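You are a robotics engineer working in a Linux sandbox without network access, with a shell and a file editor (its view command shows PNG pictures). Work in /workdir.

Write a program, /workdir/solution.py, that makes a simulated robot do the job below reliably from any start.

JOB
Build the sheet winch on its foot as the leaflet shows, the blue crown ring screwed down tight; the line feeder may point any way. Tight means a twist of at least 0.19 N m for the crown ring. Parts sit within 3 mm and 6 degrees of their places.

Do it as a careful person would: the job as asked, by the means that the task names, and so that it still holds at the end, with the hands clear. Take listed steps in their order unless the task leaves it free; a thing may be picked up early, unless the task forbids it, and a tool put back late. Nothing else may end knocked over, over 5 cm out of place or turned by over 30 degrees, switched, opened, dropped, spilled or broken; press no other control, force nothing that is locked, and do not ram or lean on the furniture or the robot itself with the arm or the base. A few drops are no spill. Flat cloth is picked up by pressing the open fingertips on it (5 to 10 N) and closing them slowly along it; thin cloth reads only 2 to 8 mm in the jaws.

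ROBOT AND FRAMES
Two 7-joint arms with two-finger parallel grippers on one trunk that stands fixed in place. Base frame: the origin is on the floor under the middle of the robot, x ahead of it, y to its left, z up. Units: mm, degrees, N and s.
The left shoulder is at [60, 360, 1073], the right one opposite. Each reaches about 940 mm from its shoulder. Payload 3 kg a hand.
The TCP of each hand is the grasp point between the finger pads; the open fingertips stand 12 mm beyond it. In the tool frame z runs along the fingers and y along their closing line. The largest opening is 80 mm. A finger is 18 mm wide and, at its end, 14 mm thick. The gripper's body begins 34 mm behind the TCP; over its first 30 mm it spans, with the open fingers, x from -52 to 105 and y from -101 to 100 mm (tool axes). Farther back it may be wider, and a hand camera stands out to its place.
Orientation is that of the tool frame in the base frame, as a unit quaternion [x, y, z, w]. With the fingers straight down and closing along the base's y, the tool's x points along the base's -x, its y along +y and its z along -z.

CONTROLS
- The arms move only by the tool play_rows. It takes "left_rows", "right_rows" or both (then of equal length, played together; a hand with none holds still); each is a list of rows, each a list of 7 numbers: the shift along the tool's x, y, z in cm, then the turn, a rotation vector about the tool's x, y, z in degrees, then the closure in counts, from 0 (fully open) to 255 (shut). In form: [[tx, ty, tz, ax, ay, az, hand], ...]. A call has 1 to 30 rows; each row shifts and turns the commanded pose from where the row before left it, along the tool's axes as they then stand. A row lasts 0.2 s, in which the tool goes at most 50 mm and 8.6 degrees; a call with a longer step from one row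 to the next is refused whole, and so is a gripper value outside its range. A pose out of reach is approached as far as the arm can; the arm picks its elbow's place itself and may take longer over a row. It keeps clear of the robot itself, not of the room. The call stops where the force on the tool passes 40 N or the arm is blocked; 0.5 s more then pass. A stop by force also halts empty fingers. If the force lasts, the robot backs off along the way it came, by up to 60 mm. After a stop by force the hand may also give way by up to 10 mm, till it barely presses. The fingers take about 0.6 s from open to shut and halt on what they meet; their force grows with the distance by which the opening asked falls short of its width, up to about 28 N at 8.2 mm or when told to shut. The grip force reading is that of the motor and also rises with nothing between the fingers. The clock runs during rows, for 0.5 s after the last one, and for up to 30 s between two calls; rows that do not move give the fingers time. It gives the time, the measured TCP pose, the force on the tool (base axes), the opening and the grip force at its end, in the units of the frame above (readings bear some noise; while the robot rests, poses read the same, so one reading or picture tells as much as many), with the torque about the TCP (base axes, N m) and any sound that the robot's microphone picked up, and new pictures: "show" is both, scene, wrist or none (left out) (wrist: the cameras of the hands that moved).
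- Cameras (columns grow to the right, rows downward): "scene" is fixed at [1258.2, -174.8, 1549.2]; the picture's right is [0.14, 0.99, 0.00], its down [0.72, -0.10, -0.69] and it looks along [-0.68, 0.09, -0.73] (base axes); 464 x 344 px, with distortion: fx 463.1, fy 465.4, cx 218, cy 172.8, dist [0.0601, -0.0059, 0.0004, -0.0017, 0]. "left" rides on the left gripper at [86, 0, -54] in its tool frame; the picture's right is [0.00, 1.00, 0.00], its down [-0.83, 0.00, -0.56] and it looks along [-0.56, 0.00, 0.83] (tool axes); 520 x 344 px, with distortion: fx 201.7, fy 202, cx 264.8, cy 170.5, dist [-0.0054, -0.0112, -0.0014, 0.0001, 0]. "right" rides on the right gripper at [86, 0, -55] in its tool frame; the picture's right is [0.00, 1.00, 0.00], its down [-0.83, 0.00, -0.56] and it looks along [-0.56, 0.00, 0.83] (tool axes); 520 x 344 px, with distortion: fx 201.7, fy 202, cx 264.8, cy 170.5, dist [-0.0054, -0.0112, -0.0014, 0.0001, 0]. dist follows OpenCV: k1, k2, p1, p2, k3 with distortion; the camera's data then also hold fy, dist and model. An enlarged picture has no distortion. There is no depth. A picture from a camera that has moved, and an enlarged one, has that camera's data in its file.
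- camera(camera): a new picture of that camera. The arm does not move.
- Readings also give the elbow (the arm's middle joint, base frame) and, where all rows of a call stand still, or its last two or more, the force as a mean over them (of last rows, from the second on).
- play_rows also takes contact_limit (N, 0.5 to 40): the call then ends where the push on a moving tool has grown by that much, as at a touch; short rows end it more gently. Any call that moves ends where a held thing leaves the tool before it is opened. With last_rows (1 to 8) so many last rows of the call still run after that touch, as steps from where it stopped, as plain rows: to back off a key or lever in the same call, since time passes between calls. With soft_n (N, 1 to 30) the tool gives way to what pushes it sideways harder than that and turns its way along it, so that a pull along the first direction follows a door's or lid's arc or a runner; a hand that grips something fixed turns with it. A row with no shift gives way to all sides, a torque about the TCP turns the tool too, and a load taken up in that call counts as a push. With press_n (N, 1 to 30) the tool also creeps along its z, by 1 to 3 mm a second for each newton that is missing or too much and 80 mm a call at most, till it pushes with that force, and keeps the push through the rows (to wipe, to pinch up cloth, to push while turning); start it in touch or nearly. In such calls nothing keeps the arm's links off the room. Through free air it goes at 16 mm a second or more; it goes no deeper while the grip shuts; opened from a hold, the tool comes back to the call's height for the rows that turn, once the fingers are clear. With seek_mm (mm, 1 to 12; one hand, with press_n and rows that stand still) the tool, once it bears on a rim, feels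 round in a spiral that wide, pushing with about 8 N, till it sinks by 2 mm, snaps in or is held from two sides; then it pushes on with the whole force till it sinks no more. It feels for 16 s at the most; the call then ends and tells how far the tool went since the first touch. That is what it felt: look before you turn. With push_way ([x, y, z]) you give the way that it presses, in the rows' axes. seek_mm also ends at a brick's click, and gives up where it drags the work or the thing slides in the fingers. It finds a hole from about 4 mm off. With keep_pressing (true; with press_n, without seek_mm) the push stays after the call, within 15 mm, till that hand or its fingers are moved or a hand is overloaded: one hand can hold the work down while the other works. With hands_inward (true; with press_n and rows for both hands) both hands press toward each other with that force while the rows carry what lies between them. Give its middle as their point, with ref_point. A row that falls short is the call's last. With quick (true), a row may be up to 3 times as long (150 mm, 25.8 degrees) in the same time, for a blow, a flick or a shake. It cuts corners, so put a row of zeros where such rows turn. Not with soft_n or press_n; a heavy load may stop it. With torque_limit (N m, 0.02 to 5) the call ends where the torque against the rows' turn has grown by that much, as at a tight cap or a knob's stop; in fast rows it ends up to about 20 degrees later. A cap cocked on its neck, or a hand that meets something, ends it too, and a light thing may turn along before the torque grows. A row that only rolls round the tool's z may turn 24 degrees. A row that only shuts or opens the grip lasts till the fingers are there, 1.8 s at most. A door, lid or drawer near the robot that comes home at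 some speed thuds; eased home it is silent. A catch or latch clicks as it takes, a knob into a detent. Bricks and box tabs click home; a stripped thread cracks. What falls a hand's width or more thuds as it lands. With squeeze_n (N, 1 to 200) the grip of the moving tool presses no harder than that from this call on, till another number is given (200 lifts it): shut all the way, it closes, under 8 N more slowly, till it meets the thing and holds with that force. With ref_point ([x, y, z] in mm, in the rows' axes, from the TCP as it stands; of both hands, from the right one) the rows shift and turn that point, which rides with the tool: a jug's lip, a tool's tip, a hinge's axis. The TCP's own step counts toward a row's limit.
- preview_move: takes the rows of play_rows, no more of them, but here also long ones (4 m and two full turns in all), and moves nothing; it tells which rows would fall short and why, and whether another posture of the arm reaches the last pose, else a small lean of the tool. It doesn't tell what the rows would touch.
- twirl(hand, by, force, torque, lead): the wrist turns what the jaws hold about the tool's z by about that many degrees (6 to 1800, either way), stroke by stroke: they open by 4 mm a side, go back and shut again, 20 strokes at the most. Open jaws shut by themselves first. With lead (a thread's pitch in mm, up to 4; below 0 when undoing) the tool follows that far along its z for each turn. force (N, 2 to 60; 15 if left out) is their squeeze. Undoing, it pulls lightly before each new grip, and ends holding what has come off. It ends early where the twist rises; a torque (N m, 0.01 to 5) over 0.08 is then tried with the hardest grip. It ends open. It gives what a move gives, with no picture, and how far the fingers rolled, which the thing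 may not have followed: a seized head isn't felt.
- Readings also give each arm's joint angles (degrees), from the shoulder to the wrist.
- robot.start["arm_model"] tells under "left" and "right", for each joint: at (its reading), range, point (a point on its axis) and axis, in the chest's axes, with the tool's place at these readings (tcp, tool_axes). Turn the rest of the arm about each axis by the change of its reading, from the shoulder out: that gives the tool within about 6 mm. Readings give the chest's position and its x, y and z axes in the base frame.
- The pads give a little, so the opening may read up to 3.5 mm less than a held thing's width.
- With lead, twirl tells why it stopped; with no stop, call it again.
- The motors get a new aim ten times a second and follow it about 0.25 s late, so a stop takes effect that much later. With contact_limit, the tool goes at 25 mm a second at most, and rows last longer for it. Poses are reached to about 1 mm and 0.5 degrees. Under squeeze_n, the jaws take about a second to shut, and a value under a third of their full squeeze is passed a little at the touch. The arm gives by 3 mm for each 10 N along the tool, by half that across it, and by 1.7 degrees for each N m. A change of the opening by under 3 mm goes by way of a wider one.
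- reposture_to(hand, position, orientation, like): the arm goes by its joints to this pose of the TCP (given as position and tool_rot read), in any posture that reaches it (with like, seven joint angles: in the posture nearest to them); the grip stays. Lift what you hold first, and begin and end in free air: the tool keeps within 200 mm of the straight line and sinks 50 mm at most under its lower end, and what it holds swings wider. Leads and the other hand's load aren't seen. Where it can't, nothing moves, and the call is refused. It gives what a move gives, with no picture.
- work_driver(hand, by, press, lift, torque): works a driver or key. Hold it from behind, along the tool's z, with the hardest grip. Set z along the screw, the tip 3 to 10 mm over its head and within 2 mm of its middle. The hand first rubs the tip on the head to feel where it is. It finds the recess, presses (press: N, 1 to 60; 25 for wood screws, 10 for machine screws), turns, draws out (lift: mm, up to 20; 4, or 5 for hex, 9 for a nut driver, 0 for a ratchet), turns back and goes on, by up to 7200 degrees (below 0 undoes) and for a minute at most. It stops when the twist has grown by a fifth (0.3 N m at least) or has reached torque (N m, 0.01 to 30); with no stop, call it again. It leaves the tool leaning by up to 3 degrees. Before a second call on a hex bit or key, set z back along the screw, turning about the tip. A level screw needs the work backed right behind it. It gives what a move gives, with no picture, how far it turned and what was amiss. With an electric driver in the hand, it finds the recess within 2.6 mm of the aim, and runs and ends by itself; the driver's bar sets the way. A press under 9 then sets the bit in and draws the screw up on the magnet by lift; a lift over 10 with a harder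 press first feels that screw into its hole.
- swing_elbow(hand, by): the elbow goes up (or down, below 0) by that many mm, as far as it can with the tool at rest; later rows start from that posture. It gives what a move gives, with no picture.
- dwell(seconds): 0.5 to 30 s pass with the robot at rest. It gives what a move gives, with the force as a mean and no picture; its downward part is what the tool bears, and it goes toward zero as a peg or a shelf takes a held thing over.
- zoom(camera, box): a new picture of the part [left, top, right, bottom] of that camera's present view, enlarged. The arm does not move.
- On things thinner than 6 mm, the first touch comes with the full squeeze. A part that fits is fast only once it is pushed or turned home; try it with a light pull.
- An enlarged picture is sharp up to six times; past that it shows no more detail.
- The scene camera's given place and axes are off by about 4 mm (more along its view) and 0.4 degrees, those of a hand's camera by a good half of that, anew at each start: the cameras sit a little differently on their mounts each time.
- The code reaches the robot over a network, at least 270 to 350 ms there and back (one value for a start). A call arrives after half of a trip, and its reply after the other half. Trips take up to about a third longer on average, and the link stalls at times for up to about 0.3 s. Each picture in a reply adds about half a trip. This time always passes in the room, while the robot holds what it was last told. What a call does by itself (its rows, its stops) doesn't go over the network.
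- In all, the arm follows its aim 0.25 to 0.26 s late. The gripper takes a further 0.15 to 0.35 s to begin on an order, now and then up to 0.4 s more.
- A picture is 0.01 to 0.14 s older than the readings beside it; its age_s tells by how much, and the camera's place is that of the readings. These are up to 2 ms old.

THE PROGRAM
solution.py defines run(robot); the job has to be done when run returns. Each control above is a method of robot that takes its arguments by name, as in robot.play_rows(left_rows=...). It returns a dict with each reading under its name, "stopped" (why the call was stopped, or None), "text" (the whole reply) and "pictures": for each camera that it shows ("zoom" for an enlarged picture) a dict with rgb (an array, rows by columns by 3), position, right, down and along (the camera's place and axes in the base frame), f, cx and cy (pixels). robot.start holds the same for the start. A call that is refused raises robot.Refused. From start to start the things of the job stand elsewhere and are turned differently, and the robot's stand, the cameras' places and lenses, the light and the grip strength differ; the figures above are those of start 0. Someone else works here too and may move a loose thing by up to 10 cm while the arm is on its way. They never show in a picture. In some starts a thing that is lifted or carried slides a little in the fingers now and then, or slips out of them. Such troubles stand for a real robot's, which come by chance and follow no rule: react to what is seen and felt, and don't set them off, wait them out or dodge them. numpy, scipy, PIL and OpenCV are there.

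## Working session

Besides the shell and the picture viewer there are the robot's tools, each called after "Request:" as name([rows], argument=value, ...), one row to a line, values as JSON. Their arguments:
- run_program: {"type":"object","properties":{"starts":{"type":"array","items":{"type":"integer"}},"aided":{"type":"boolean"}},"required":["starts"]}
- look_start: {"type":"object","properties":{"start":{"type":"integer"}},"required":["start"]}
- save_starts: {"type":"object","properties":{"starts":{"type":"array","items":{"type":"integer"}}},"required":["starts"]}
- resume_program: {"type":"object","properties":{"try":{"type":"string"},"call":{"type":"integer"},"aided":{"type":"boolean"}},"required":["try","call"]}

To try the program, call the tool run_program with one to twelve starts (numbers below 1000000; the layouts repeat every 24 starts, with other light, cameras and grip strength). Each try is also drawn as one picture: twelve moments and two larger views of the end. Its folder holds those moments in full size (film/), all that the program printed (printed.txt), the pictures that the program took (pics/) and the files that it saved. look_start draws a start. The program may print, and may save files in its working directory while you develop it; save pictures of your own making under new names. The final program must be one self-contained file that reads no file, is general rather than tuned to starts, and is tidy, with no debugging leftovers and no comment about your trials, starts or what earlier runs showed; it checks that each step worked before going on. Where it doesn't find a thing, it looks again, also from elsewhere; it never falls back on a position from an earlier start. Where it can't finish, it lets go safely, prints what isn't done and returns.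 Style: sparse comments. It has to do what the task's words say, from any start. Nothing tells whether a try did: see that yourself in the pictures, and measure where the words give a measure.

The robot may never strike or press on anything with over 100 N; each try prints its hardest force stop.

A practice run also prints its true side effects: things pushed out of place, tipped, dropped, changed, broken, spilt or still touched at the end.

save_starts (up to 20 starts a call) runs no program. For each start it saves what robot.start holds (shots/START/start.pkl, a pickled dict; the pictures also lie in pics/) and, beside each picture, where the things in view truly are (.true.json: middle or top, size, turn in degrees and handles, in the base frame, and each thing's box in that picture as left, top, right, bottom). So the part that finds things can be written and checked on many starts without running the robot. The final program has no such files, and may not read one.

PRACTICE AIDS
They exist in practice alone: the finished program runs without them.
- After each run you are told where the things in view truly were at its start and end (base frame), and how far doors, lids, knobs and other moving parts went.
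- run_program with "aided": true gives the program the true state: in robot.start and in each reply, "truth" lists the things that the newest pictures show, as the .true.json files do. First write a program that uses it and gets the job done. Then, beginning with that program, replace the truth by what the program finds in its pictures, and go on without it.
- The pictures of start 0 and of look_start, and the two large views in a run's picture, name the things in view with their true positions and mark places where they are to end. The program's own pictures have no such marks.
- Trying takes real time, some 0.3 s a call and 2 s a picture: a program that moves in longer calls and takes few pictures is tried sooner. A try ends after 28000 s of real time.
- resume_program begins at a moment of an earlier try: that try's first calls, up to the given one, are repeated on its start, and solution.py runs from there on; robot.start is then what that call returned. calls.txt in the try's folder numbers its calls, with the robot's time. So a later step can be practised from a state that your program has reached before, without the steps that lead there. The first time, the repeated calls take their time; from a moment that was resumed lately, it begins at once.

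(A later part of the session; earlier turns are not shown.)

```bash
cd /workdir; cat dev/p6_job.py; cat dev/debug_base.py; cat dev/build.sh
```

```text
# ---------------------------------------------------------------- the job

POST = Kind("post", [Tube(0, 13, 0, 148.2)], 13, 149)
POST_TOP = 148.2
# Each part with its seat in the foot's frame: the offset from the post and the height of its underside.
STEPS = [(PIN, -37, 12), (PIN, 37, 12), (GEAR, -37, 22), (GEAR, 37, 22), (THRUST, 0, 41), (CAGE, 0, 49),
         (SPACER, 0, 71), (CAGE, 0, 81), (DRUM, 0, 24), (JAW, 0, 104), (FEEDER, 0, 131), (SHAFT, 0, 22),
         (CROWN, 0, 145)]


class Builder:
    def __init__(self, robot):
        self.robot = robot
        self.arms = [Arm(robot, "right"), Arm(robot, "left")]
        self.active = None
        self.foot = None
        self.around, self.loose, self.built = [], [], []
        self.ghosts, self.shunned = [], []
        self.surveys = 0

    def things(self, but=None):
        return [thing for thing in (self.foot, *self.around, *self.loose, *self.built) if thing and thing is not but]

    def other(self, arm):
        return self.arms[arm is self.arms[0]]

    # -------- moving

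    def park(self, arm):
        pose = tool_pose([360, -350 * arm.sign, 1290], [0, 0, 0])
        if norm(arm.aim[:3, 3] - pose[:3, 3]) > 10:
            self.travel(arm, pose)

    def use(self, arm):
        self.park(self.other(arm))
        self.active = arm

    def travel(self, arm, goal):
        """Up, across and down, as high as the hand and its load need."""
        balls = hand_balls(round(max(arm.opening, 80 * (1 - arm.closure / 255))))
        if arm.held:
            balls = np.vstack([balls, np.pad(arm.held.rim(), ((0, 0), (0, 1)))])
        routes = []
        for height in range(900, 1250, 25):
            corners = raised(np.array([arm.aim, goal]), height)
            joints, _, room = arm.solve(corners)
            first = joints[0] + arm.joints - arm.solve(arm.aim[None])[0][0]
            centres = apply(arm.forward(np.linspace(first, joints[1], 50))[0], balls[:, :3])
            gap = min(gaps(centres, balls[:, 3], self.things(), 25).min(), centres[..., 2].min() - TABLE - 40)
            routes.append((gap - 100 * (room.min() < 0), corners, joints[1]))
            if routes[-1][0] >= 25:
                break
        _, corners, joints = max(routes, key=lambda route: route[0])
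        arm.go(corners[0])
        arm.swing(corners[1], joints)
        arm.go(goal)

    def view(self, arm, thing, bearing, slope=30, distance=260, margin=20):
        """A picture of a thing from about this bearing (the hand's yaw), at this slope from the vertical."""
        angles = grid(np.arange(0, 360, 15), [0], np.arange(-20, 56, 8))
        tools = tool_pose(np.zeros(3), angles)
        cameras = tools @ CAMERA
        rim, things = thing.rim(), self.things(thing)
        eyes = (rim.max(0) + rim.min(0)) / 2 - distance * cameras[:, :3, 2]
        tools = raised(shifted(tools, eyes - cameras[:, :3, 3]), 925)
        costs = np.abs((angles[:, 0] - bearing + 180) % 360 - 180) / 15 + np.abs(slant(cameras @ turn("x", 180.0)) - slope) / 4
        costs += reach_costs(arm, tools, things) + np.where(hand_gaps(tools, 80, things, 30) > 20, 0, np.inf)
        best = np.argsort(costs)[:25]
        face = apply(thing.pose, thing.kind.face) + UP
        costs = costs[best] + [25 * hidden(face, (tool @ CAMERA)[:3, 3], things).mean() for tool in tools[best]]
        if not np.isfinite(costs.min()):
            raise Trouble(f"the {arm.side} arm gets no view of the {thing.kind.name}")
        self.travel(arm, tools[best[costs.argmin()]])
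        return arm.look(rim, margin)

    # -------- finding

    def survey(self):
        """Looks over the whole bench with both hand cameras, each time from other places."""
        shift = [(0, 0), (25, 60), (-25, -60), (-10, 100)][self.surveys % 4]
        self.surveys += 1
        pictures = []
        for arm in self.arms if self.active is not self.arms[1] else self.arms[::-1]:
            self.use(arm)
            arm.set_opening(80)
            for x, yaw, tilt in ((450, 0, 22), (780, 180 * arm.sign, 32)):
                tool = tool_pose(np.zeros(3), [yaw, 0, tilt])
                eye = [x + shift[0], -arm.sign * (140 + shift[1]), 1170]
                self.travel(arm, shifted(tool, eye - (tool @ CAMERA)[:3, 3]))
                pictures += [arm.picture([left, top, left + 200, top + 132]) for left in (65, 255) for top in (0, 112)]
        if self.foot is None or self.arms[0].foot is None or self.arms[1].foot is None:
            self.find_foot(pictures)
        self.identify(pictures)

    def find_foot(self, pictures):
        found = Overhead(pictures, (650, 0), 520).find(FOOT, standing(np.arange(0, 180, 3)), 1, [], lambda guess: True)
        if not found:
            raise Trouble("the foot is not in sight")
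        self.foot = found[0]
        for arm in (self.active, self.other(self.active)):
            self.use(arm)
            views, fingers = [], []
            for bearing, slope, opening in ((0, 38, 80), (70, 30, 50), (130, 22, 24), (195, 5, 80)):
                arm.set_opening(opening)
                views.append(self.view(arm, self.foot, bearing * arm.sign, slope, 380, 0))
                if opening < 80:
                    arm.fingers(opening)
                    fingers.append(arm.look(apply(arm.pose, Pads(opening).lines[:, :3]), 8, 6))
            foot = calibrate(arm, self.foot, views, fingers)
            if foot.match < 0.35:
                raise Trouble(f"the {arm.side} camera does not make out the foot")
            arm.foot = foot
        self.foot = self.active.foot

    def identify(self, pictures):
        overhead = Overhead(pictures, self.foot.place, 540)
        yaw = rotation_vector(self.foot.pose[:3, :3])[2]
        rests = {LEAFLET: standing(yaw + grid([0, 180], np.arange(-12, 13, 1.5)).sum(1)),
                 BLOCK: standing(np.arange(0, 360, 3)), FEEDER: ring_rests()}
        wanted = [LEAFLET, BLOCK, PUMP] + [kind for kind, _, _ in STEPS[len(self.built):]]
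        self.around, self.loose = [], []
        for kind in (LEAFLET, BLOCK, DRUM, PUMP, JAW, CROWN, SPACER, THRUST, GEAR, FEEDER, CAGE, PIN):
            if kind in wanted:
                found = overhead.find(kind, rests.get(kind, standing()), wanted.count(kind), self.things(), self.plausible)
                (self.loose if kind in GRIPS else self.around).extend(found)
        for block in self.around:
            if block.kind is BLOCK and SHAFT in wanted:
                self.loose.append(Thing(SHAFT, block.pose @ frame([10, 0, 4])))
        missing = {kind.name for kind in wanted if kind is not PUMP
                   and sum(thing.kind is kind for thing in self.things()) < wanted.count(kind) + sum(
                       thing.kind is kind for thing in self.built)}
        if missing & {LEAFLET.name, BLOCK.name, DRUM.name}:
            raise Trouble("not in sight: " + ", ".join(sorted(missing)))

    def plausible(self, guess):
        if guess.kind is LEAFLET:
            return -400 < apply(inverse(guess.pose), self.foot.place[None])[0, 1] < -100
        return not any(ghost.kind is guess.kind and norm(ghost.place - guess.place) < 8 for ghost in self.ghosts)

    def replace(self, old, new):
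        self.loose[self.loose.index(old)] = new
        return new

    def study_feeder(self, feeder):
        """Close views from three sides give the feeder's whole pose."""
        arm = min(self.arms, key=lambda arm: norm(arm.shoulder - feeder.place))
        self.use(arm)
        views = [self.view(arm, feeder, bearing * arm.sign, 28, 290, 30) for bearing in (20, 110, 200)]
        ring = feeder.pose if feeder.pose[2, 2] > 0 else feeder.pose @ frame(8 * UP) @ turn("x", 180.0)
        seen = fit_feeder(Thing(FEEDER, ring), views, self.things(feeder))
        if seen.match < 0.3:
            raise Trouble("the line feeder is not where it was")
        return self.replace(feeder, seen)

    # -------- handling

    def take(self, arm, part, grip, posed):
        """Picks a part up; `posed` is the part with the spin that suits the grip."""
        others = self.things(part)
        tool = posed.pose @ grip.tool
        way = unit(UP - tool[2, 1] * tool[:3, 1])
        depth = np.clip((posed.rim() @ way).max() - tool[:3, 3] @ way + 14, 10, 45)
        arm.fingers(grip.opening)
        self.travel(arm, shifted(tool, (depth + 22) * way))
        picture = arm.look(posed.rim())
        spread = [2, 2, 0.7, 1.5, 1.5, 1.5] if part.kind is FEEDER else [2, 2, 0, 0, 0, 0]
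        seen = refine(posed, [picture], spread, others)
        if seen.match < 0.15 or off_colour(seen, [picture], others) > 0.2:
            self.ghosts.append(part)
            raise Trouble(f"the {part.kind.name} is not where it was")
        self.shunned.append((arm.side, tool))
        tool = seen.pose @ grip.tool
        for gap in (depth + 4, 5, 0):
            arm.expect(arm.creep(shifted(tool, gap * way), 6))
        arm.expect(arm.fingers(0))
        if abs(arm.opening + 1 - grip.width) > 3:
            arm.fingers(grip.opening)
            raise Trouble(f"the fingers missed the {part.kind.name}")
        self.loose.remove(part)
        held = inverse(arm.pose) @ seen.pose
        arm.held = Thing(part.kind, shifted(held, [0, inverse(grip.tool)[1, 3] - held[1, 3], 0]))
        arm.expect(arm.move(shifted(arm.aim, 30 * way), 8))

    def look_in_hand(self, arm):
        """Measures how the part sits between the fingers. Returns how far its edges have moved."""
        picture = arm.look(apply(arm.pose, arm.held.rim()), 15)
        before = Thing(arm.held.kind, picture.tool @ arm.held.pose)
        pivot = frame(apply(picture.tool, 2 * UP[None])[0]) @ turn("z", arm.angles(arm.pose)[0])
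        seen = refine(before, [picture], [0, 0.3, 2, 1, 3, float(before.kind is FEEDER)], self.things(), pivot, 14)
        if seen.match < 0.1 or arm.opening < 5:
            raise Trouble(f"the {before.kind.name} is not as it was between the fingers")
        arm.held = Thing(seen.kind, inverse(picture.tool) @ seen.pose)
        return norm(seen.rim() - before.rim()).max()

    def goal(self, arm, step):
        kind, x, z = STEPS[step]
        guide = {PIN: 22, GEAR: 39}.get(kind, POST_TOP)
        return Goal(arm.foot.pose @ frame([x, 0, z]) @ (FINE_SPINS if x else SPINS), guide - z, None if x else Thing(POST, arm.foot.pose))

    def free_spots(self, arm, kind, but=None):
        """Poses for a part on bare bench near the foot."""
        spots = apply(self.foot.pose, grid(np.arange(-260, 261, 20), np.arange(-200, 201, 20), [0]))
        spots = spots[norm((spots - self.foot.place)[:, :2]) < 270]
        room = np.min([thing.distance(spots + 5 * UP, 150) for thing in self.things(but)], axis=0)
        rest = frame([-12, 0, 7.2]) @ turn("y", -19.5) if kind is FEEDER else np.eye(4)
        return Goal((frame(spots[np.argsort(-room)[:4]])[:, None] @ SPINS[::2] @ rest).reshape(-1, 4, 4))

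    def put(self, arm, goal):
        """Brings the held part to its goal, lets go and lifts the hand."""
        kind = arm.held.kind
        for attempt in range(5):
            grip = Grip(inverse(arm.held.pose), arm.opening + 1, 0)
            for spare in (0, 3, 6):
                (cost,), (pose,) = places(arm, kind, goal, [grip], self.things(), spare)
                if np.isfinite(cost):
                    break
            else:
                raise Trouble(f"the {kind.name} cannot reach its place as it is held")
            over = shifted(pose @ grip.tool, (goal.entry + 16) * UP)
            if norm(over[:3, 3] - arm.pose[:3, 3]) > 15 or np.abs(over - arm.pose)[:3, :3].max() > 0.15:
                self.travel(arm, over)
            if self.look_in_hand(arm) < 4 and self.lower(arm, pose, goal, spare):
                break
        else:
            raise Trouble(f"the {kind.name} does not go into its place")
        arm.expect(arm.fingers(grip.opening))
        arm.held = None
        arm.go(shifted(arm.aim, 40 * UP))
        return Thing(kind, pose)

    def lower(self, arm, pose, goal, spare):
        """Lowers the held part along its guide; if it catches, lifts it again and returns False."""
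        grip = Grip(inverse(arm.held.pose), arm.opening + 1, 0)
        tool, drop = pose @ grip.tool, goal.drop(grip) + spare

        def height():
            return (arm.pose @ arm.held.pose)[2, 3] - pose[2, 3]

        for gap in (9, 3):
            stopped = arm.creep(shifted(tool, (goal.entry + gap) * UP), 6)
            if stopped:
                break
        else:
            stopped = arm.creep(shifted(tool, (drop or -2.5) * UP), 8)
        if stopped and arm.opening > 5 and goal.entry - 4 < height() < goal.entry + 3 and height() > drop + 3:
            arm.play([arm.aim] * 3, press_n=9, seek_mm=4, push_way=(-UP @ arm.pose[:3, :3]).tolist())
            if drop + 2 < height() < goal.entry - 3:
                arm.creep(shifted(arm.pose, ((drop or -2.5) - height()) * UP), 8)
        if arm.opening < 5:
            raise Trouble(f"the {arm.held.kind.name} slipped out")
        if height() < drop + 2.5:
            return True
        arm.expect(arm.move(shifted(arm.pose, (goal.entry + 16 - height()) * UP), 8))
        return False

    def carry(self, part, goal_for):
        """Takes a part to the goal that `goal_for(arm)` names, by the arm and the grip that suit best."""
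        things, plans = self.things(part), []
        for arm in self.arms:
            options = picks(arm, part, things, self.shunned)
            if options:
                costs, _ = places(arm, part.kind, goal_for(arm), [grip for _, grip, _ in options], things)
                plans += [(cost + more + 2 * (arm is not self.active), arm, grip, posed)
                          for (cost, grip, posed), more in zip(options, costs) if np.isfinite(more)]
        if not plans:
            raise Trouble(f"no grip suits the {part.kind.name}")
        _, arm, grip, posed = min(plans, key=lambda plan: plan[0])
        self.use(arm)
        self.take(arm, part, grip, posed)
        return self.put(arm, goal_for(arm))

    def seated(self, arm, part):
        """Looks whether a part sits at the height of its seat."""
        picture = self.view(arm, part, arm.angles(arm.aim)[0], 45, 220)
        others = self.things(part)
        spread = [0.25, 0.25, 2, 0, 0, 3 * (part.kind is FEEDER)]
        seen = refine(part, [picture], spread, others)
        return seen.match > 0.25 and abs(seen.place[2] - part.place[2]) < 2.5

    def fit(self, step):
        kind = STEPS[step][0]
        parts = [thing for thing in self.loose if thing.kind is kind]
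        if not parts:
            raise Trouble(f"the {kind.name} is not in sight")
        part = max(parts, key=lambda part: part.match)
        if kind is FEEDER:
            part = self.study_feeder(part)
        part = self.carry(part, lambda arm: self.goal(arm, step))
        if not self.seated(self.active, part):
            raise Trouble(f"the {kind.name} does not sit in its place")
        self.built.append(part)
        self.shunned.clear()

    def tighten(self):
        arm, crown = self.active, self.built[-1]
        grip = GRIPS[CROWN][1]
        options = [(*best_poses(arm, arm.foot.pose @ frame([0, 0, STEPS[-1][2]]) @ SPINS, [grip], self.things(crown)), arm) for arm in self.arms]
        _, (best,), arm = min(options, key=lambda option: option[0][0])
        self.use(arm)
        tool = arm.foot.pose @ frame([0, 0, STEPS[-1][2]]) @ SPINS[best] @ grip.tool
        arm.set_opening(grip.opening)
        self.travel(arm, shifted(tool, 35 * UP))
        for gap in (20, 5, 0):
            arm.expect(arm.creep(shifted(tool, gap * UP), 6))
        reply = arm.read(self.robot.twirl(hand=arm.side, by=1500, force=15, torque=0.3, lead=2))
        print(reply["text"])
        arm.aim = arm.pose
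        arm.set_opening(70)
        arm.go(shifted(arm.aim, 40 * UP))

    def run(self):
        self.survey()
        for step in range(len(STEPS)):
            self.fit(step)
        self.tighten()
        for arm in self.arms:
            self.park(arm)


def run(robot):
    Builder(robot).run()


# ======== development wrapper (not part of the final program)
import time as _time, traceback as _tb, pickle as _pk, os as _os, json as _json
np.set_printoptions(precision=1, suppress=True, linewidth=220)
_D = dict(n=0, t=0.0, depth=0, log=open("log.txt", "w", buffering=1), jl=open("joints.txt", "w", buffering=1), ov=0, truth=[], t0=_time.time())


def _log(*a):
    print("%6.1f #%-4d" % (_D["t"], _D["n"]) + " " * _D["depth"], *a, file=_D["log"])


def _fmt(v):
    if isinstance(v, Thing):
        return "%s@%s tilt%.0f m%.2f" % (v.kind.name, v.place, slant(v.pose), v.match)
    if isinstance(v, Arm):
        return v.side
    if isinstance(v, Kind):
        return v.name
    if isinstance(v, Grip):
        return "grip(w%.0f)" % v.width
    if isinstance(v, np.ndarray) and v.shape == (4, 4):
        return "%s%s" % (v[:3, 3], Rotation.from_matrix(DOWN @ v[:3, :3]).as_euler("ZXY", degrees=True).round() * [-1, 1, 1])
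    if isinstance(v, (float, np.floating)):
        return "%.2f" % v
    if isinstance(v, (list, tuple)) and len(v) < 5:
        return "(" + ", ".join(_fmt(x) for x in v) + ")"
    if isinstance(v, (int, str, bool, np.bool_, type(None))):
        return str(v)
    return type(v).__name__


class _Robot:
    def __init__(self, robot):
        self._r, self.start, self.Refused = robot, robot.start, robot.Refused

    def __getattr__(self, name):
        f = getattr(self._r, name)

        def call(**k):
            try:
                r = f(**k)
            except self.Refused as e:
                _log("REFUSED", name, str(e)[:300])
                raise
            _D["n"] += 1
            _D["t"] = r.get("time", _D["t"])
            if r.get("truth"):
                _D["truth"] = r["truth"]
            side = "left" if "left_rows" in k or k.get("hand") == "left" else "right"
            if side + "_elbow" in r and name != "zoom":
                T = frame(r[side + "_position"], Rotation.from_quat(r[side + "_tool_rot"]).as_matrix())
                sh = np.array([60, 360 if side == "left" else -360, 0]); w = (T[:3, 3] - 230 * T[:3, 2] - sh)[:2]; e = (np.array(r[side + "_elbow"]) - sh)[:2]
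                print("%6.1f #%d" % (_D["t"], _D["n"]), side[0], name[0], _fmt(T), np.array(r[side + "_joint angles"]).round(), np.array(r[side + "_elbow"]).round(),
                      "off %.0f" % ((w[0] * e[1] - w[1] * e[0]) / norm(w)), file=_D["jl"])
            opts = {a: b for a, b in k.items() if not a.endswith("_rows")}
            if name != "zoom" and (name != "reposture_to" and set(opts) - {"contact_limit"} or r.get("stopped") or "sound" in r.get("text", "")):
                extra = [l for l in r["text"].split("\n") if not l.startswith(("left", "right", "chest", "time", "truth"))]
                _log("·", name[:5], side[0], opts, "p", r.get(side + "_position"), "F", r.get(side + "_wrist_force"), "o", r.get(side + "_opening"),
                     "STOP " + r["stopped"][:40] if r.get("stopped") else "", " | ".join(extra)[:400])
            return r
        return call


def _wrap(cls, name):
    f = getattr(cls, name)

    def g(self, *a, **k):
        _log(">", name, ", ".join(_fmt(x) for x in a))
        _D["depth"] += 1
        t0 = _time.process_time()
        try:
            r = f(self, *a, **k)
        except Exception as e:
            _log("!!", name, repr(e))
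            raise
        finally:
            _D["depth"] -= 1
        if r is not None or _time.process_time() - t0 > 3:
            _log("<", name, _fmt(r), "cpu%.0f" % (_time.process_time() - t0))
        if name == "identify":
            for t in self.things():
                _log("   ", _fmt(t))
        return r
    setattr(cls, name, g)


def _overlay(p, thing, others):
    im = np.ascontiguousarray(p.rgb[:, :, ::-1]).copy()
    o = Outline(p, thing, [thing, p.hand, *others])
    for (u, v), w in zip(p.project(apply(thing.pose, o.points)), norm(o.pattern)):
        cv2.circle(im, (int(u * 4), int(v * 4)), 4, (255, 0, 255) if w > .5 else (255, 255, 0), -1, cv2.LINE_AA, 2)
    return im


_refine = refine


def refine(thing, pictures, spread, others=(), about=None, rounds=10):
    r = _refine(thing, pictures, spread, others, about, rounds)
    if len(pictures) <= 4 and r.kind is not FEEDER_RING:
        _D["ov"] += 1
        _log("~ ov%03d" % _D["ov"], _fmt(r), "moved", r.place - thing.place)
        cv2.imwrite("ov%03d.jpg" % _D["ov"], _overlay(pictures[0], r, others))
        with open("ov%03d.pkl" % _D["ov"], "wb") as f:
            _pk.dump(dict(pics=[dict(jpg=cv2.imencode(".png", p.rgb)[1], given=p.given, lens=p.lens, tool=p.tool, mount=p.arm.mount_error, opening=p.arm.opening, side=p.arm.side)
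                                for p in pictures], kind=thing.kind.name, start=thing.pose, result=r.pose, spread=spread, about=about,
                          others=[(t.kind.name, t.pose) for t in others], truth=_D["truth"]), f)
    return r


for _n in [n for n in vars(Builder) if not n.startswith("_") and n not in
           ("things", "other", "park", "use", "plausible", "replace", "goal", "free_spots", "run", "view", "travel")]:
    if callable(getattr(Builder, _n)):
        _wrap(Builder, _n)


_creep, _fingers = Arm.creep, Arm.fingers


def _c(self, pose, limit):
    r = _creep(self, pose, limit)
    _log("creep to", pose[:3, 3], "err", self.pose[:3, 3] - pose[:3, 3], rotation_vector(self.pose[:3, :3] @ pose[:3, :3].T), "lag", self.pose[:3, 3] - self.aim[:3, 3], "F", self.force)
    return r


def _f(self, width, **k):
    r = _fingers(self, width, **k)
    _log("fingers", width, "->", self.opening, _fmt(self.pose), "F", self.force)
    return r


Arm.creep, Arm.fingers = _c, _f
_calibrate = calibrate


def calibrate(arm, *a):
    r = _calibrate(arm, *a)
    _log("cal", arm.side, _fmt(r), arm.mount_error[:3, 3], rotation_vector(arm.mount_error[:3, :3]) * 10,
         [round(float(o.score(o.picture.pads.pose[None])[0] / o.weight), 2) for o in [Outline(p, p.pads) for p in a[2]]])
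    return r


_seated = Builder.seated
Builder.seated = lambda self, *a: _seated(self, *a) or True


def run(robot):
    b = Builder(_Robot(robot))
    try:
        b.run()
    except Exception:
        _log(_tb.format_exc())
        print(_tb.format_exc()[-300:])
    _log("end; real %.0f s, cpu %.0f s" % (_time.time() - _D["t0"], _time.process_time()))
    print("built", len(b.built), "t", _D["t"])
#!/bin/bash
# build.sh [debug]: concatenates the sources into solution.py
cd /workdir; cat dev/p1_base.py dev/p2_shapes.py dev/p3_vision.py dev/p4_arm.py dev/p5_plan.py dev/p6_job.py > solution.py
[ -n "$1" ] && cat dev/debug.py >> solution.py
python -c "import ast;ast.parse(open('solution.py').read())"; wc -l solution.py
```

View /workdir/start0/pics/000_scene.png

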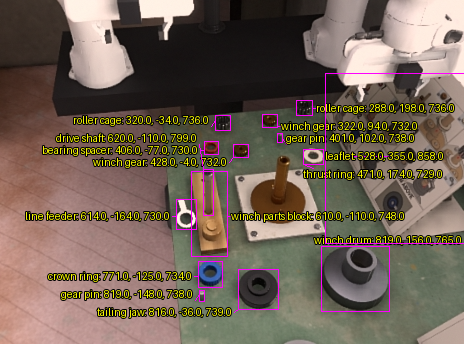

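```bash
cd /workdir; cat dev/vt.py; cat dev/ed.py; cat dev/lg.sh; cat dev/t14.py; cat dev/t16.py; cat dev/data.py; ls runs; ls runs/019_start4 | grep -v '^ov' | head -30
```

```text
import sys,time; sys.path.insert(0,'/workdir/dev')
from data import *
for f in ('p1_base','p2_shapes','p3_vision'): exec(compile(open('/workdir/dev/%s.py'%f).read(),f,'exec'))
np.set_printoptions(precision=2,suppress=True,linewidth=200)
class FA:
    def __init__(s,side): s.side=side; s.mount_error=np.eye(4); s.opening=80; s.closure=0; s.pose=np.eye(4)
def pics(L,key,arms):
    out=[]
    for e in L[key]:
        a=arms[e['side']]; a.pose=e['pose']; a.opening=e['opening']; out.append(Picture(e['pic'],a))
    return out
def overlay(p,things,k=1,others=(),crop=None):
    im=cv2.resize(np.ascontiguousarray(p.rgb),None,fx=k,fy=k,interpolation=cv2.INTER_CUBIC); allp=[]
    for t in things:
        o=Outline(p,t,[t,p.hand]+[x for x in others if x is not t]); uv=(p.project(apply(t.pose,o.points))+.5)*k-.5
        for (u,v),w in zip(uv,norm(o.pattern)): cv2.circle(im,(int(u*4),int(v*4)),4,(255,0,255) if w>.5 else (0,255,255),-1,cv2.LINE_AA,2)
        allp.append(uv)
    if crop:
        uv=np.vstack(allp)
        if len(uv):
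            lo=np.maximum(uv.min(0)-crop,0).astype(int); hi=(uv.max(0)+crop).astype(int); im=im[lo[1]:hi[1],lo[0]:hi[0]]
    return im
def mont(ims,cols,w,h=None,labels=None,out='/workdir/tmp/m.png'):
    montage([np.zeros((h or int(w*.66),w,3),np.uint8)]*0+[pad(i,w,h or int(w*.66)) for i in ims],cols,w,out,labels)
def pad(im,w,h):
    k=min(w/im.shape[1],h/im.shape[0]); r=cv2.resize(im,(max(1,int(im.shape[1]*k)),max(1,int(im.shape[0]*k))),interpolation=cv2.INTER_AREA if k<1 else cv2.INTER_CUBIC)
    o=np.zeros((h,w,3),np.uint8); o[:r.shape[0],:r.shape[1]]=r; return o
def cal_all(starts=None,show=False):
    out={}
    for s in starts or logs():
        L=load(s); arms={k:FA(k) for k in('right','left')}; P=pics(L,'calib',arms)
        for k,a in arms.items():
            ps=[p for p in P if p.arm is a]
            f=calibrate(a,Thing(FOOT,frame([*(L['foot'][:2] if s!=6 else (610,150)),TABLE])@turn('z',90.*(s in(5,10,15)))),ps)
            if show: print(s,k[0],len(ps),f.place[:2],rotation_vector(f.pose[:3,:3])[2].round(1),round(f.match,2),a.mount_error[:3,3],rotation_vector(a.mount_error[:3,:3]))
            out[s,k]=(a.mount_error,f.pose)
    pickle.dump(out,open('/workdir/tmp/cal.pkl','wb')); return out
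def loaded(s):
    C=pickle.load(open('/workdir/tmp/cal.pkl','rb')); L=load(s); arms={k:FA(k) for k in('right','left')}
    for k in arms: arms[k].mount_error=C[s,k][0]; arms[k].foot=Thing(FOOT,C[s,k][1])
    return L,arms
def circ(r,z,x=0,y=0,n=48):
    a=np.linspace(0,2*np.pi,n,endpoint=False); o=np.c_[np.cos(a),np.sin(a),0*a]
    return np.array([x,y,z])+r*o, np.c_[-o[:,1],o[:,0],0*a], o
def line(a,b,o,n=20):
    p=np.linspace(a,b,n+2)[1:-1]; return p,np.tile(unit(np.array(b,float)-a),(n,1)),np.tile(np.array(o,float),(n,1))
def scan(views,edge,da=np.arange(-3,3.01,.1),db=np.arange(-4,4.01,.25),way2=UP,top=2):
    """views: (picture, thing). returns peaks of (d_out, d_z, score)"""
    P,T,O=edge; G=grid(da,db); S=np.zeros(len(G)); n=0
    for p,t in views:
        W=apply(t.pose,P); eye=p.pose[:3,3]; ok=p.covers(W)&~hidden(W+2.5*unit(eye-W),eye,[t,p.hand])
        if ok.sum()<3: continue
        pat=edge_pattern(p.project(apply(t.pose,P+T))-p.project(W))[ok]
        Q=P[ok][None]+G[:,0,None,None]*O[ok][None]+G[:,1,None,None]*np.array(way2)
        S+=sample(p.field(0),p.project(apply(t.pose,Q.reshape(-1,3))).reshape(len(G),-1,2)).reshape(len(G),-1)@pat.ravel(); n+=ok.sum()
    S=(S/max(n,1)).reshape(len(da),len(db)).astype(np.float32); pk=np.flatnonzero((S==cv2.dilate(S,np.ones((5,5)))).ravel()); pk=pk[np.argsort(-S.ravel()[pk])][:top]
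    return ' | '.join('%+.2f %+.2f (%.2f)'%(*G[i],S.ravel()[i]) for i in pk)
NAMES={'gear pin':PIN,'winch gear':GEAR,'roller cage':CAGE,'thrust ring':THRUST,'bearing spacer':SPACER,'winch drum':DRUM,'tailing jaw':JAW,'drive shaft':SHAFT,'crown ring':CROWN,'winch parts block':BLOCK,'pump housing':PUMP,'line feeder':FEEDER}
def truths(L):
    T={}
    for t in L['start']['truth']+L['truth']:
        if not any(n==t['name'] and norm(np.array(c)-t['centre'])<6 for n,c in T): T[t['name'],tuple(t['centre'])]=t
    return list(T.values())
def true_thing(t):
    k=NAMES[t['name']]; return Thing(k,frame([*t['centre'][:2],729 if k is SHAFT else TABLE])@turn('z',float(t['yaw'])))
KINDS={k.name:k for k in (PIN,GEAR,THRUST,CAGE,SPACER,DRUM,JAW,FEEDER,SHAFT,CROWN,FOOT,BLOCK,PUMP,LEAFLET)}
def ov(path):
    d=pickle.load(open(path,'rb')); P=[]
    for e in d['pics']:
        a=FA(e['side']); a.pose=e['tool']; a.opening=e['opening']; a.mount_error=e['mount']; g=e['given']; K=e['lens']
        P.append(Picture(dict(rgb=cv2.imdecode(e['jpg'],1),position=g[:3,3],right=g[:3,0],down=g[:3,1],along=g[:3,2],f=K[0,0],cx=K[0,2],cy=K[1,2]),a))
    d['P']=P; d['thing']=Thing(KINDS.get(d['kind']),d['result']); d['things']=[Thing(KINDS[n],p) for n,p in d['others'] if n in KINDS]
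    return d
def sub(f,a,b,n=1):
    f='/workdir/dev/'+{'1':'p1_base','2':'p2_shapes','3':'p3_vision','4':'p4_arm','5':'p5_plan','6':'p6_job'}.get(f,f)+'.py'
    s=open(f).read(); assert a in s,(f,a); open(f,'w').write(s.replace(a,b) if n==0 else s.replace(a,b,n))
def between(f,a,b,new):
    f='/workdir/dev/'+{'1':'p1_base','2':'p2_shapes','3':'p3_vision','4':'p4_arm','5':'p5_plan','6':'p6_job'}.get(f,f)+'.py'
    s=open(f).read(); i=s.index(a); j=s.index(b,i+1) if b else len(s); open(f,'w').write(s[:i]+new+s[j:])
#!/bin/bash
# lg.sh run [pattern]: compact log
grep -v -E "^ *[0-9.]+ #[0-9]+ {7,}[a-z ]+@" /workdir/runs/$1/log.txt | grep -E "^ *[0-9.]+ #" | grep -E "${2:-.}" | sed -E 's/ +/ /g; s/\[ /[/g' | cut -c1-${3:-200}
exec(open('/workdir/dev/vt.py').read())
ims=[];lab=[]
for s in map(int,sys.argv[1:]):
    L,arms=loaded(s); P=pics(L,'survey',arms); t0=time.time(); T=truths(L)
    m={k:a.mount_error for k,a in arms.items()}
    for a in arms.values(): a.mount_error=np.eye(4)
    f=Overhead(P,(650,0),520).find(FOOT,standing(np.arange(0,180,3)),1,[],lambda t:True)[0]
    for k,a in arms.items(): a.mount_error=m[k]
    foot=arms['right'].foot; fy=rotation_vector(foot.pose[:3,:3])[2]; out=['%d foot %.1f(%.2f)'%(s,norm(f.place-foot.place),f.match)]
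    O=Overhead(P,(650,0),520); known=[foot]
    for k,n in((LEAFLET,1),(BLOCK,1),(DRUM,1),(PUMP,1),(JAW,1),(CROWN,1),(SPACER,1),(THRUST,1),(GEAR,2),(FEEDER,1),(CAGE,2),(PIN,2)):
        rests=standing(fy+grid([0,180],np.arange(-9,9.1,1.5)).sum(1)) if k is LEAFLET else standing(np.arange(0,360,3)) if k is BLOCK else ring_rests() if k is FEEDER else standing()
        pl=(lambda x:-400<apply(inverse(x.pose),foot.place[None])[0,1]<-100) if k is LEAFLET else lambda x:norm(x.place-foot.place)<450
        fs=O.find(k,rests,n+(k in(PIN,CAGE)),known,pl); extra=fs[n:]; fs=fs[:n]; known+=fs
        tr=[t for t in T if NAMES.get(t['name'],LEAFLET) is k]; c={LEAFLET:[0,96,0],FEEDER:[13,0,-7.5]}.get(k,[0,0,0])
        out.append(k.name.split()[-1][:4]+' '+','.join('%.0f(%.2f)'%(min([norm(apply(x.pose,np.array([c]))[0,:2]-t['centre'][:2]) for t in tr]+[999]),x.match) for x in fs+extra)+(' t%d'%slant(fs[0].pose) if k is FEEDER and fs else ''))
    for x in fs+extra:
        if x.match>.36 and min(norm(x.place[:2]-t['centre'][:2]) for t in tr)>5:
            for p in P:
                if p.covers(x.place[None]+[0,0,27])[0]: ims.append(overlay(p,[x],3,known,70)); lab.append('%d %d,%d %.2f'%(s,*x.place[:2],x.match))
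    print(' '.join(out),'%.0fs'%(time.time()-t0))

if ims: mont([i if i.size else np.zeros((9,9,3),np.uint8) for i in ims],8,200,200,lab)
exec(open('/workdir/dev/vt.py').read())
for f in ('p4_arm','p5_plan','p6_job'): exec(compile(open('/workdir/dev/%s.py'%f).read(),f,'exec'))
import json
class R: pass
FOOTS={5:(750,-10,90),10:(750,-10,90),15:(750,-10,90),6:(610,150,0),19:(610,150,0),16:(610,100,0)}
F=pickle.load(open('/workdir/tmp/feed.pkl','rb'))
print(CAMERA.round(2)) if len(sys.argv)<2 else 0
for s in map(int,sys.argv[1:]):
    L=load(s); r=R(); r.start=L['start']; B=Builder(r); x,y,a=FOOTS.get(s,(610,50,0)); B.foot=Thing(FOOT,frame([x,y,TABLE])@turn('z',float(a)))
    for arm in B.arms: arm.foot=B.foot
    T=truths(L)
    if s==10: T.append(dict(name='leaflet',centre=[1074,24],yaw=-90))
    for t in T:
        if t['name']=='leaflet': B.around.append(Thing(LEAFLET,frame([*t['centre'][:2],TABLE])@turn('z',float(t['yaw']))@frame([0,-96,0])))
        elif t['name']=='line feeder': B.loose.append(Thing(FEEDER,F[s]))
        elif t['name'] in NAMES: th=true_thing(t); (B.loose if th.kind in GRIPS else B.around).append(th)
    out=[];t0=time.time()
    for step,(k,_,_) in enumerate(STEPS):
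        part=[t for t in B.loose if t.kind is k][0]; things=B.things(part); plans=[]; n=[]
        for arm in B.arms:
            o=picks(arm,part,things,[]); n.append(len(o))
            if o:
                g=B.goal(arm,step); c,ps=places(arm,k,g,[x[1] for x in o],things)
                plans+=[(x[0]+m,x[0],arm,x[1],x[2],p,g.drop(x[1])) for x,m,p in zip(o,c,ps) if np.isfinite(m)]
        if plans:
            c,c1,arm,grip,posed,pose,drop=min(plans,key=lambda p:p[0]); out.append('%s %s%.0f+%.0f t%.0f%s'%(k.name.split()[-1][:3],arm.side[0],c1,c-c1,arm.angles(pose@grip.tool)[2],' d%d'%drop if drop else ''))
        else: out.append('%s NONE%s@%s'%(k.name,n,part.place[:2].round())); pose=B.goal(B.arms[0],step).poses[0]
        B.loose.remove(part); B.built.append(Thing(k,pose))
    print(s,'|'.join(out),'%.0fs'%(time.time()-t0))
import pickle,glob,re,numpy as np,cv2
def logs():
    fs={int(re.search(r'start(\d+)',f).group(1)):f for f in sorted(glob.glob('/workdir/runs/01[123]_start*/log.pkl'))}
    return dict(sorted(fs.items()))
def load(s): return pickle.load(open(logs()[s],'rb'))
def montage(ims,cols,w,out='/workdir/tmp/m.png',labels=None):
    h=int(w*ims[0].shape[0]/ims[0].shape[1]); o=[]
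    for i,im in enumerate(ims):
        k=min(w/im.shape[1],h/im.shape[0]); r=cv2.resize(np.ascontiguousarray(im[:,:,::-1]),(int(im.shape[1]*k),int(im.shape[0]*k)),interpolation=cv2.INTER_AREA if k<1 else cv2.INTER_CUBIC)
        c=np.zeros((h,w,3),np.uint8); c[:r.shape[0],:r.shape[1]]=r
        if labels: cv2.putText(c,str(labels[i]),(3,13),0,.45,(0,0,0),3); cv2.putText(c,str(labels[i]),(3,13),0,.45,(0,255,255),1)
        o.append(c)
    while len(o)%cols: o.append(o[0]*0)
    cv2.imwrite(out,np.vstack([np.hstack(o[i:i+cols]) for i in range(0,len(o),cols)]))
002_start1
003_start4
004_start4
005_start4
006_start4
007_start4
008_start4
009_start4
010_start4
011_start5
011_start9
012_start0
012_start10
012_start11
012_start13
012_start15
012_start16
012_start17
012_start19
012_start2
012_start3
012_start4
012_start6
013_start4
014_start11
014_start13
014_start2
014_start3
014_start4
014_start5
014_start9
015_start2
015_start4
016_start2
016_start4
017_start2
018_start2
018_start4
019_start2
019_start3
019_start4
calls.txt
film
film.png
joints.txt
log.txt
pics
printed.txt
solution.py
```

```bash
cd /workdir; tail -25 runs/019_start4/log.txt | cut -c1-420; echo; cat runs/019_start4/printed.txt | cut -c1-300 | tail -30; echo; bash dev/lg.sh 019_start3 . 210 | tail -14; grep -E "^ *[0-9.]+ #[0-9]+ {7,}[a-z ]+@" runs/019_start3/log.txt | sed -E 's/ +/ /g' | cut -c1-80
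```

```text
left_wrist_force: [-0.2, -1.3, -0.7]
left_mean force: [0.12, 0.11, -0.08]
left_torque: [-0.01, 0.01, -0.02]
left_opening: 72.3
left_grasp_force: 0.1
left_joint angles: [26.0, 27.8, 3.7, 109.6, -2.9, 42.2, 30.0]
left_elbow: [256.5, 260.4, 1314.3]
right_position: [360.5, -349.1, 1290.2]
right_tool_rot: [-0.001, 1.0, 0.0, 0.001]
right_wrist_force: [0.6, -0.2, 0.2]
right_mean force: [-0.14, 0.08, 0.07]
right_torque: [-0.01, 0.01, -0.01]
right_opening: 57.0
right_grasp_force: 0.0
right_joint angles: [1.6, -43.2, 0.3, 124.9, 0.2, 98.2, 1.7]
right_elbow: [-98.0, -364.5, 1358.1]
chest position: [0.2, 0.0, 1072.9]
chest axes: [[1.0, 0.0, 0.0], [0.0, 1.0, 0.0], [0.0, 0.0, 1.0]]
fingers rolled: 1.0
strokes: 2
stopped: the twist at the wrist rose to the torque asked for
 798.6 #377  {'stopped': 'the twist at the wrist rose to the torque asked for', 'time': 798.6, 'fingers rolled': 1.0, 'strokes': 2, 'pictures': {}}
 803.6 #381  ~ ov046 crown ring@[609.6  50.8 866.3] tilt0 m0.66 moved [-0.   0.3  1.2]
 803.6 #381  crown z 141.25311607066885 [{'name': 'crown ring', 'centre': [610.0, 50.0, 875.0], 'size': [48.0, 48.0, 18.0], 'yaw': 13.0, 'tilt': 0, 'foot_top_z': [866.0, 884.0]}]
 806.7 #382  end; real 1183 s, cpu 73 s

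built 13 t 806.7

 149.2 #71 > take left, gear pin@[648.9 140.7 725. ] tilt0 m0.45, grip(w10), gear pin@[648.9 140.7 725. ] tilt0 m0.00
 150.9 #72 fingers 20 -> 20.0 [359.9 349.8 1290. ][0. 0. -0.] F [-0.2 -0.1 0. ]
 155.7 #75 ~ ov004 gear pin@[648.9 140.6 725. ] tilt0 m0.49 moved [-0.1 -0.1 0. ]
 157.8 #76 creep to [649.5 146.7 770. ] err [-0.1 -0.3 -0.2] [-0.2 -0.2 -0.1] lag [-0.3 -0.2 -0.5] F [-0.2 0.1 0.5]
 159.2 #77 creep to [649.5 146.7 756.9] err [-0.1 0.8 0.7] [0.2 0.1 0.3] lag [-0.3 0.7 0.2] F [0.2 0.3 0.1]
 160.4 #78 creep to [649.5 146.7 751.9] err [-0.2 -0.4 -0.4] [0.2 -0.1 -0.3] lag [-0.5 0.3 -0.3] F [1. 0.3 -0.3]
 162.0 #79 fingers 0 -> 8.6 [649.4 146.3 751.5][84. 0. 20.] F [0.2 0. -0.2]
 163.6 #80 > put left, Goal
 166.3 #81 · play_ l {} p [649.0, 146.1, 925.0] F [0.1, 0.4, -0.5] o 0.1 STOP stopped in row 6 (left hand): the held t stopped in row 6 (left hand): the held thing left the tool; the commanded pose is now the m
 166.3 #81 !! put Trouble('the left arm stopped: stopped in row 6 (left hand): the held thing left the tool; the commanded pose is now the measured one')
 166.3 #81 !! carry Trouble('the left arm stopped: stopped in row 6 (left hand): the held thing left the tool; the commanded pose is now the measured one')
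 166.3 #81 !! fit Trouble('the left arm stopped: stopped in row 6 (left hand): the held thing left the tool; the commanded pose is now the measured one')
 166.3 #81 Traceback (most recent call last):
 166.3 #81 end; real 299 s, cpu 37 s
 75.0 #47 foot@[610.7 50.3 725. ] tilt0 m0.65
 75.0 #47 leaflet@[625.1 257.7 725. ] tilt0 m0.78
 75.0 #47 parts block@[ 622.7 -129.2 725. ] tilt0 m0.52
 75.0 #47 pump housing@[985.4 10. 725. ] tilt0 m0.43
 75.0 #47 drum@[804.8 142.9 725. ] tilt0 m0.60
 75.0 #47 tailing jaw@[804. -10.3 725. ] tilt0 m0.59
 75.0 #47 crown ring@[ 859.4 -131.3 725. ] tilt0 m0.51
 75.0 #47 bearing spacer@[462.9 -25.1 725. ] tilt0 m0.68
 75.0 #47 thrust ring@[369.9 21.8 725. ] tilt0 m0.69
 75.0 #47 gear@[424.6 170.3 725. ] tilt0 m0.57
 75.0 #47 gear@[ 340.1 -150.1 725. ] tilt0 m0.38
 75.0 #47 line feeder@[438.7 110.5 732.7] tilt20 m0.59
 75.0 #47 roller cage@[536.4 200.7 725. ] tilt0 m0.58
 75.0 #47 roller cage@[397.9 -72.2 725. ] tilt0 m0.51
 75.0 #47 gear pin@[ 780.7 -130.2 725. ] tilt0 m0.57
 75.0 #47 gear pin@[648.9 140.7 725. ] tilt0 m0.45
 75.0 #47 drive shaft@[ 632.6 -127.6 729. ] tilt0 m0.00
```

```bash
cd /workdir; grep -n -i "twirl" runs/019_start4/calls.txt | cut -c1-300; sed -n '/development wrapper/,$p' runs/019_start4/solution.py | tail -45
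```

```text
337:337 656.2 s twirl
347:347 694.0 s twirl
357:357 741.1 s twirl
367:367 771.3 s twirl
377:377 798.6 s twirl


_seated = Builder.seated
Builder.seated = lambda self, *a: _seated(self, *a) or True


def _tighten(self):
    crown = self.built[-1]
    grip = GRIPS[CROWN][1]
    z = 145
    for k in range(7):
        options = [(*best_poses(arm, arm.foot.pose @ frame([0, 0, z]) @ SPINS, [grip], self.things(crown)), arm) for arm in self.arms]
        _, (best,), arm = min(options, key=lambda option: option[0][0])
        self.use(arm)
        tool = arm.foot.pose @ frame([0, 0, z]) @ SPINS[best] @ grip.tool
        arm.fingers(grip.opening)
        self.travel(arm, shifted(tool, 35 * UP))
        for gap in (20, 5, 0):
            arm.expect(arm.creep(shifted(tool, gap * UP), 6))
        reply = arm.read(self.robot.twirl(hand=arm.side, by=360, force=15, torque=0.3, lead=1.5))
        _log(reply["text"]); _log({k: v for k, v in reply.items() if not k.startswith(("left", "right", "chest", "text", "truth"))})
        arm.aim = arm.pose
        arm.set_opening(70)
        arm.go(shifted(arm.aim, 40 * UP))
        part = Thing(CROWN, arm.foot.pose @ frame([0, 0, z - 1]))
        seen = refine(part, [self.view(arm, part, 0, 45, 220)], [0.2, 0.2, 2, 0, 0, 0], self.things(crown))
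        z = seen.place[2] - TABLE
        _log("crown z", z, [t for t in _D["truth"] if t["name"] == "crown ring"])
        if k and abs(z - last) < 0.3:
            break
        last = z


Builder.tighten = _tighten


def run(robot):
    b = Builder(_Robot(robot))
    try:
        b.run()
    except Exception:
        _log(_tb.format_exc())
        print(_tb.format_exc()[-300:])
    _log("end; real %.0f s, cpu %.0f s" % (_time.time() - _D["t0"], _time.process_time()))
    print("built", len(b.built), "t", _D["t"])
```

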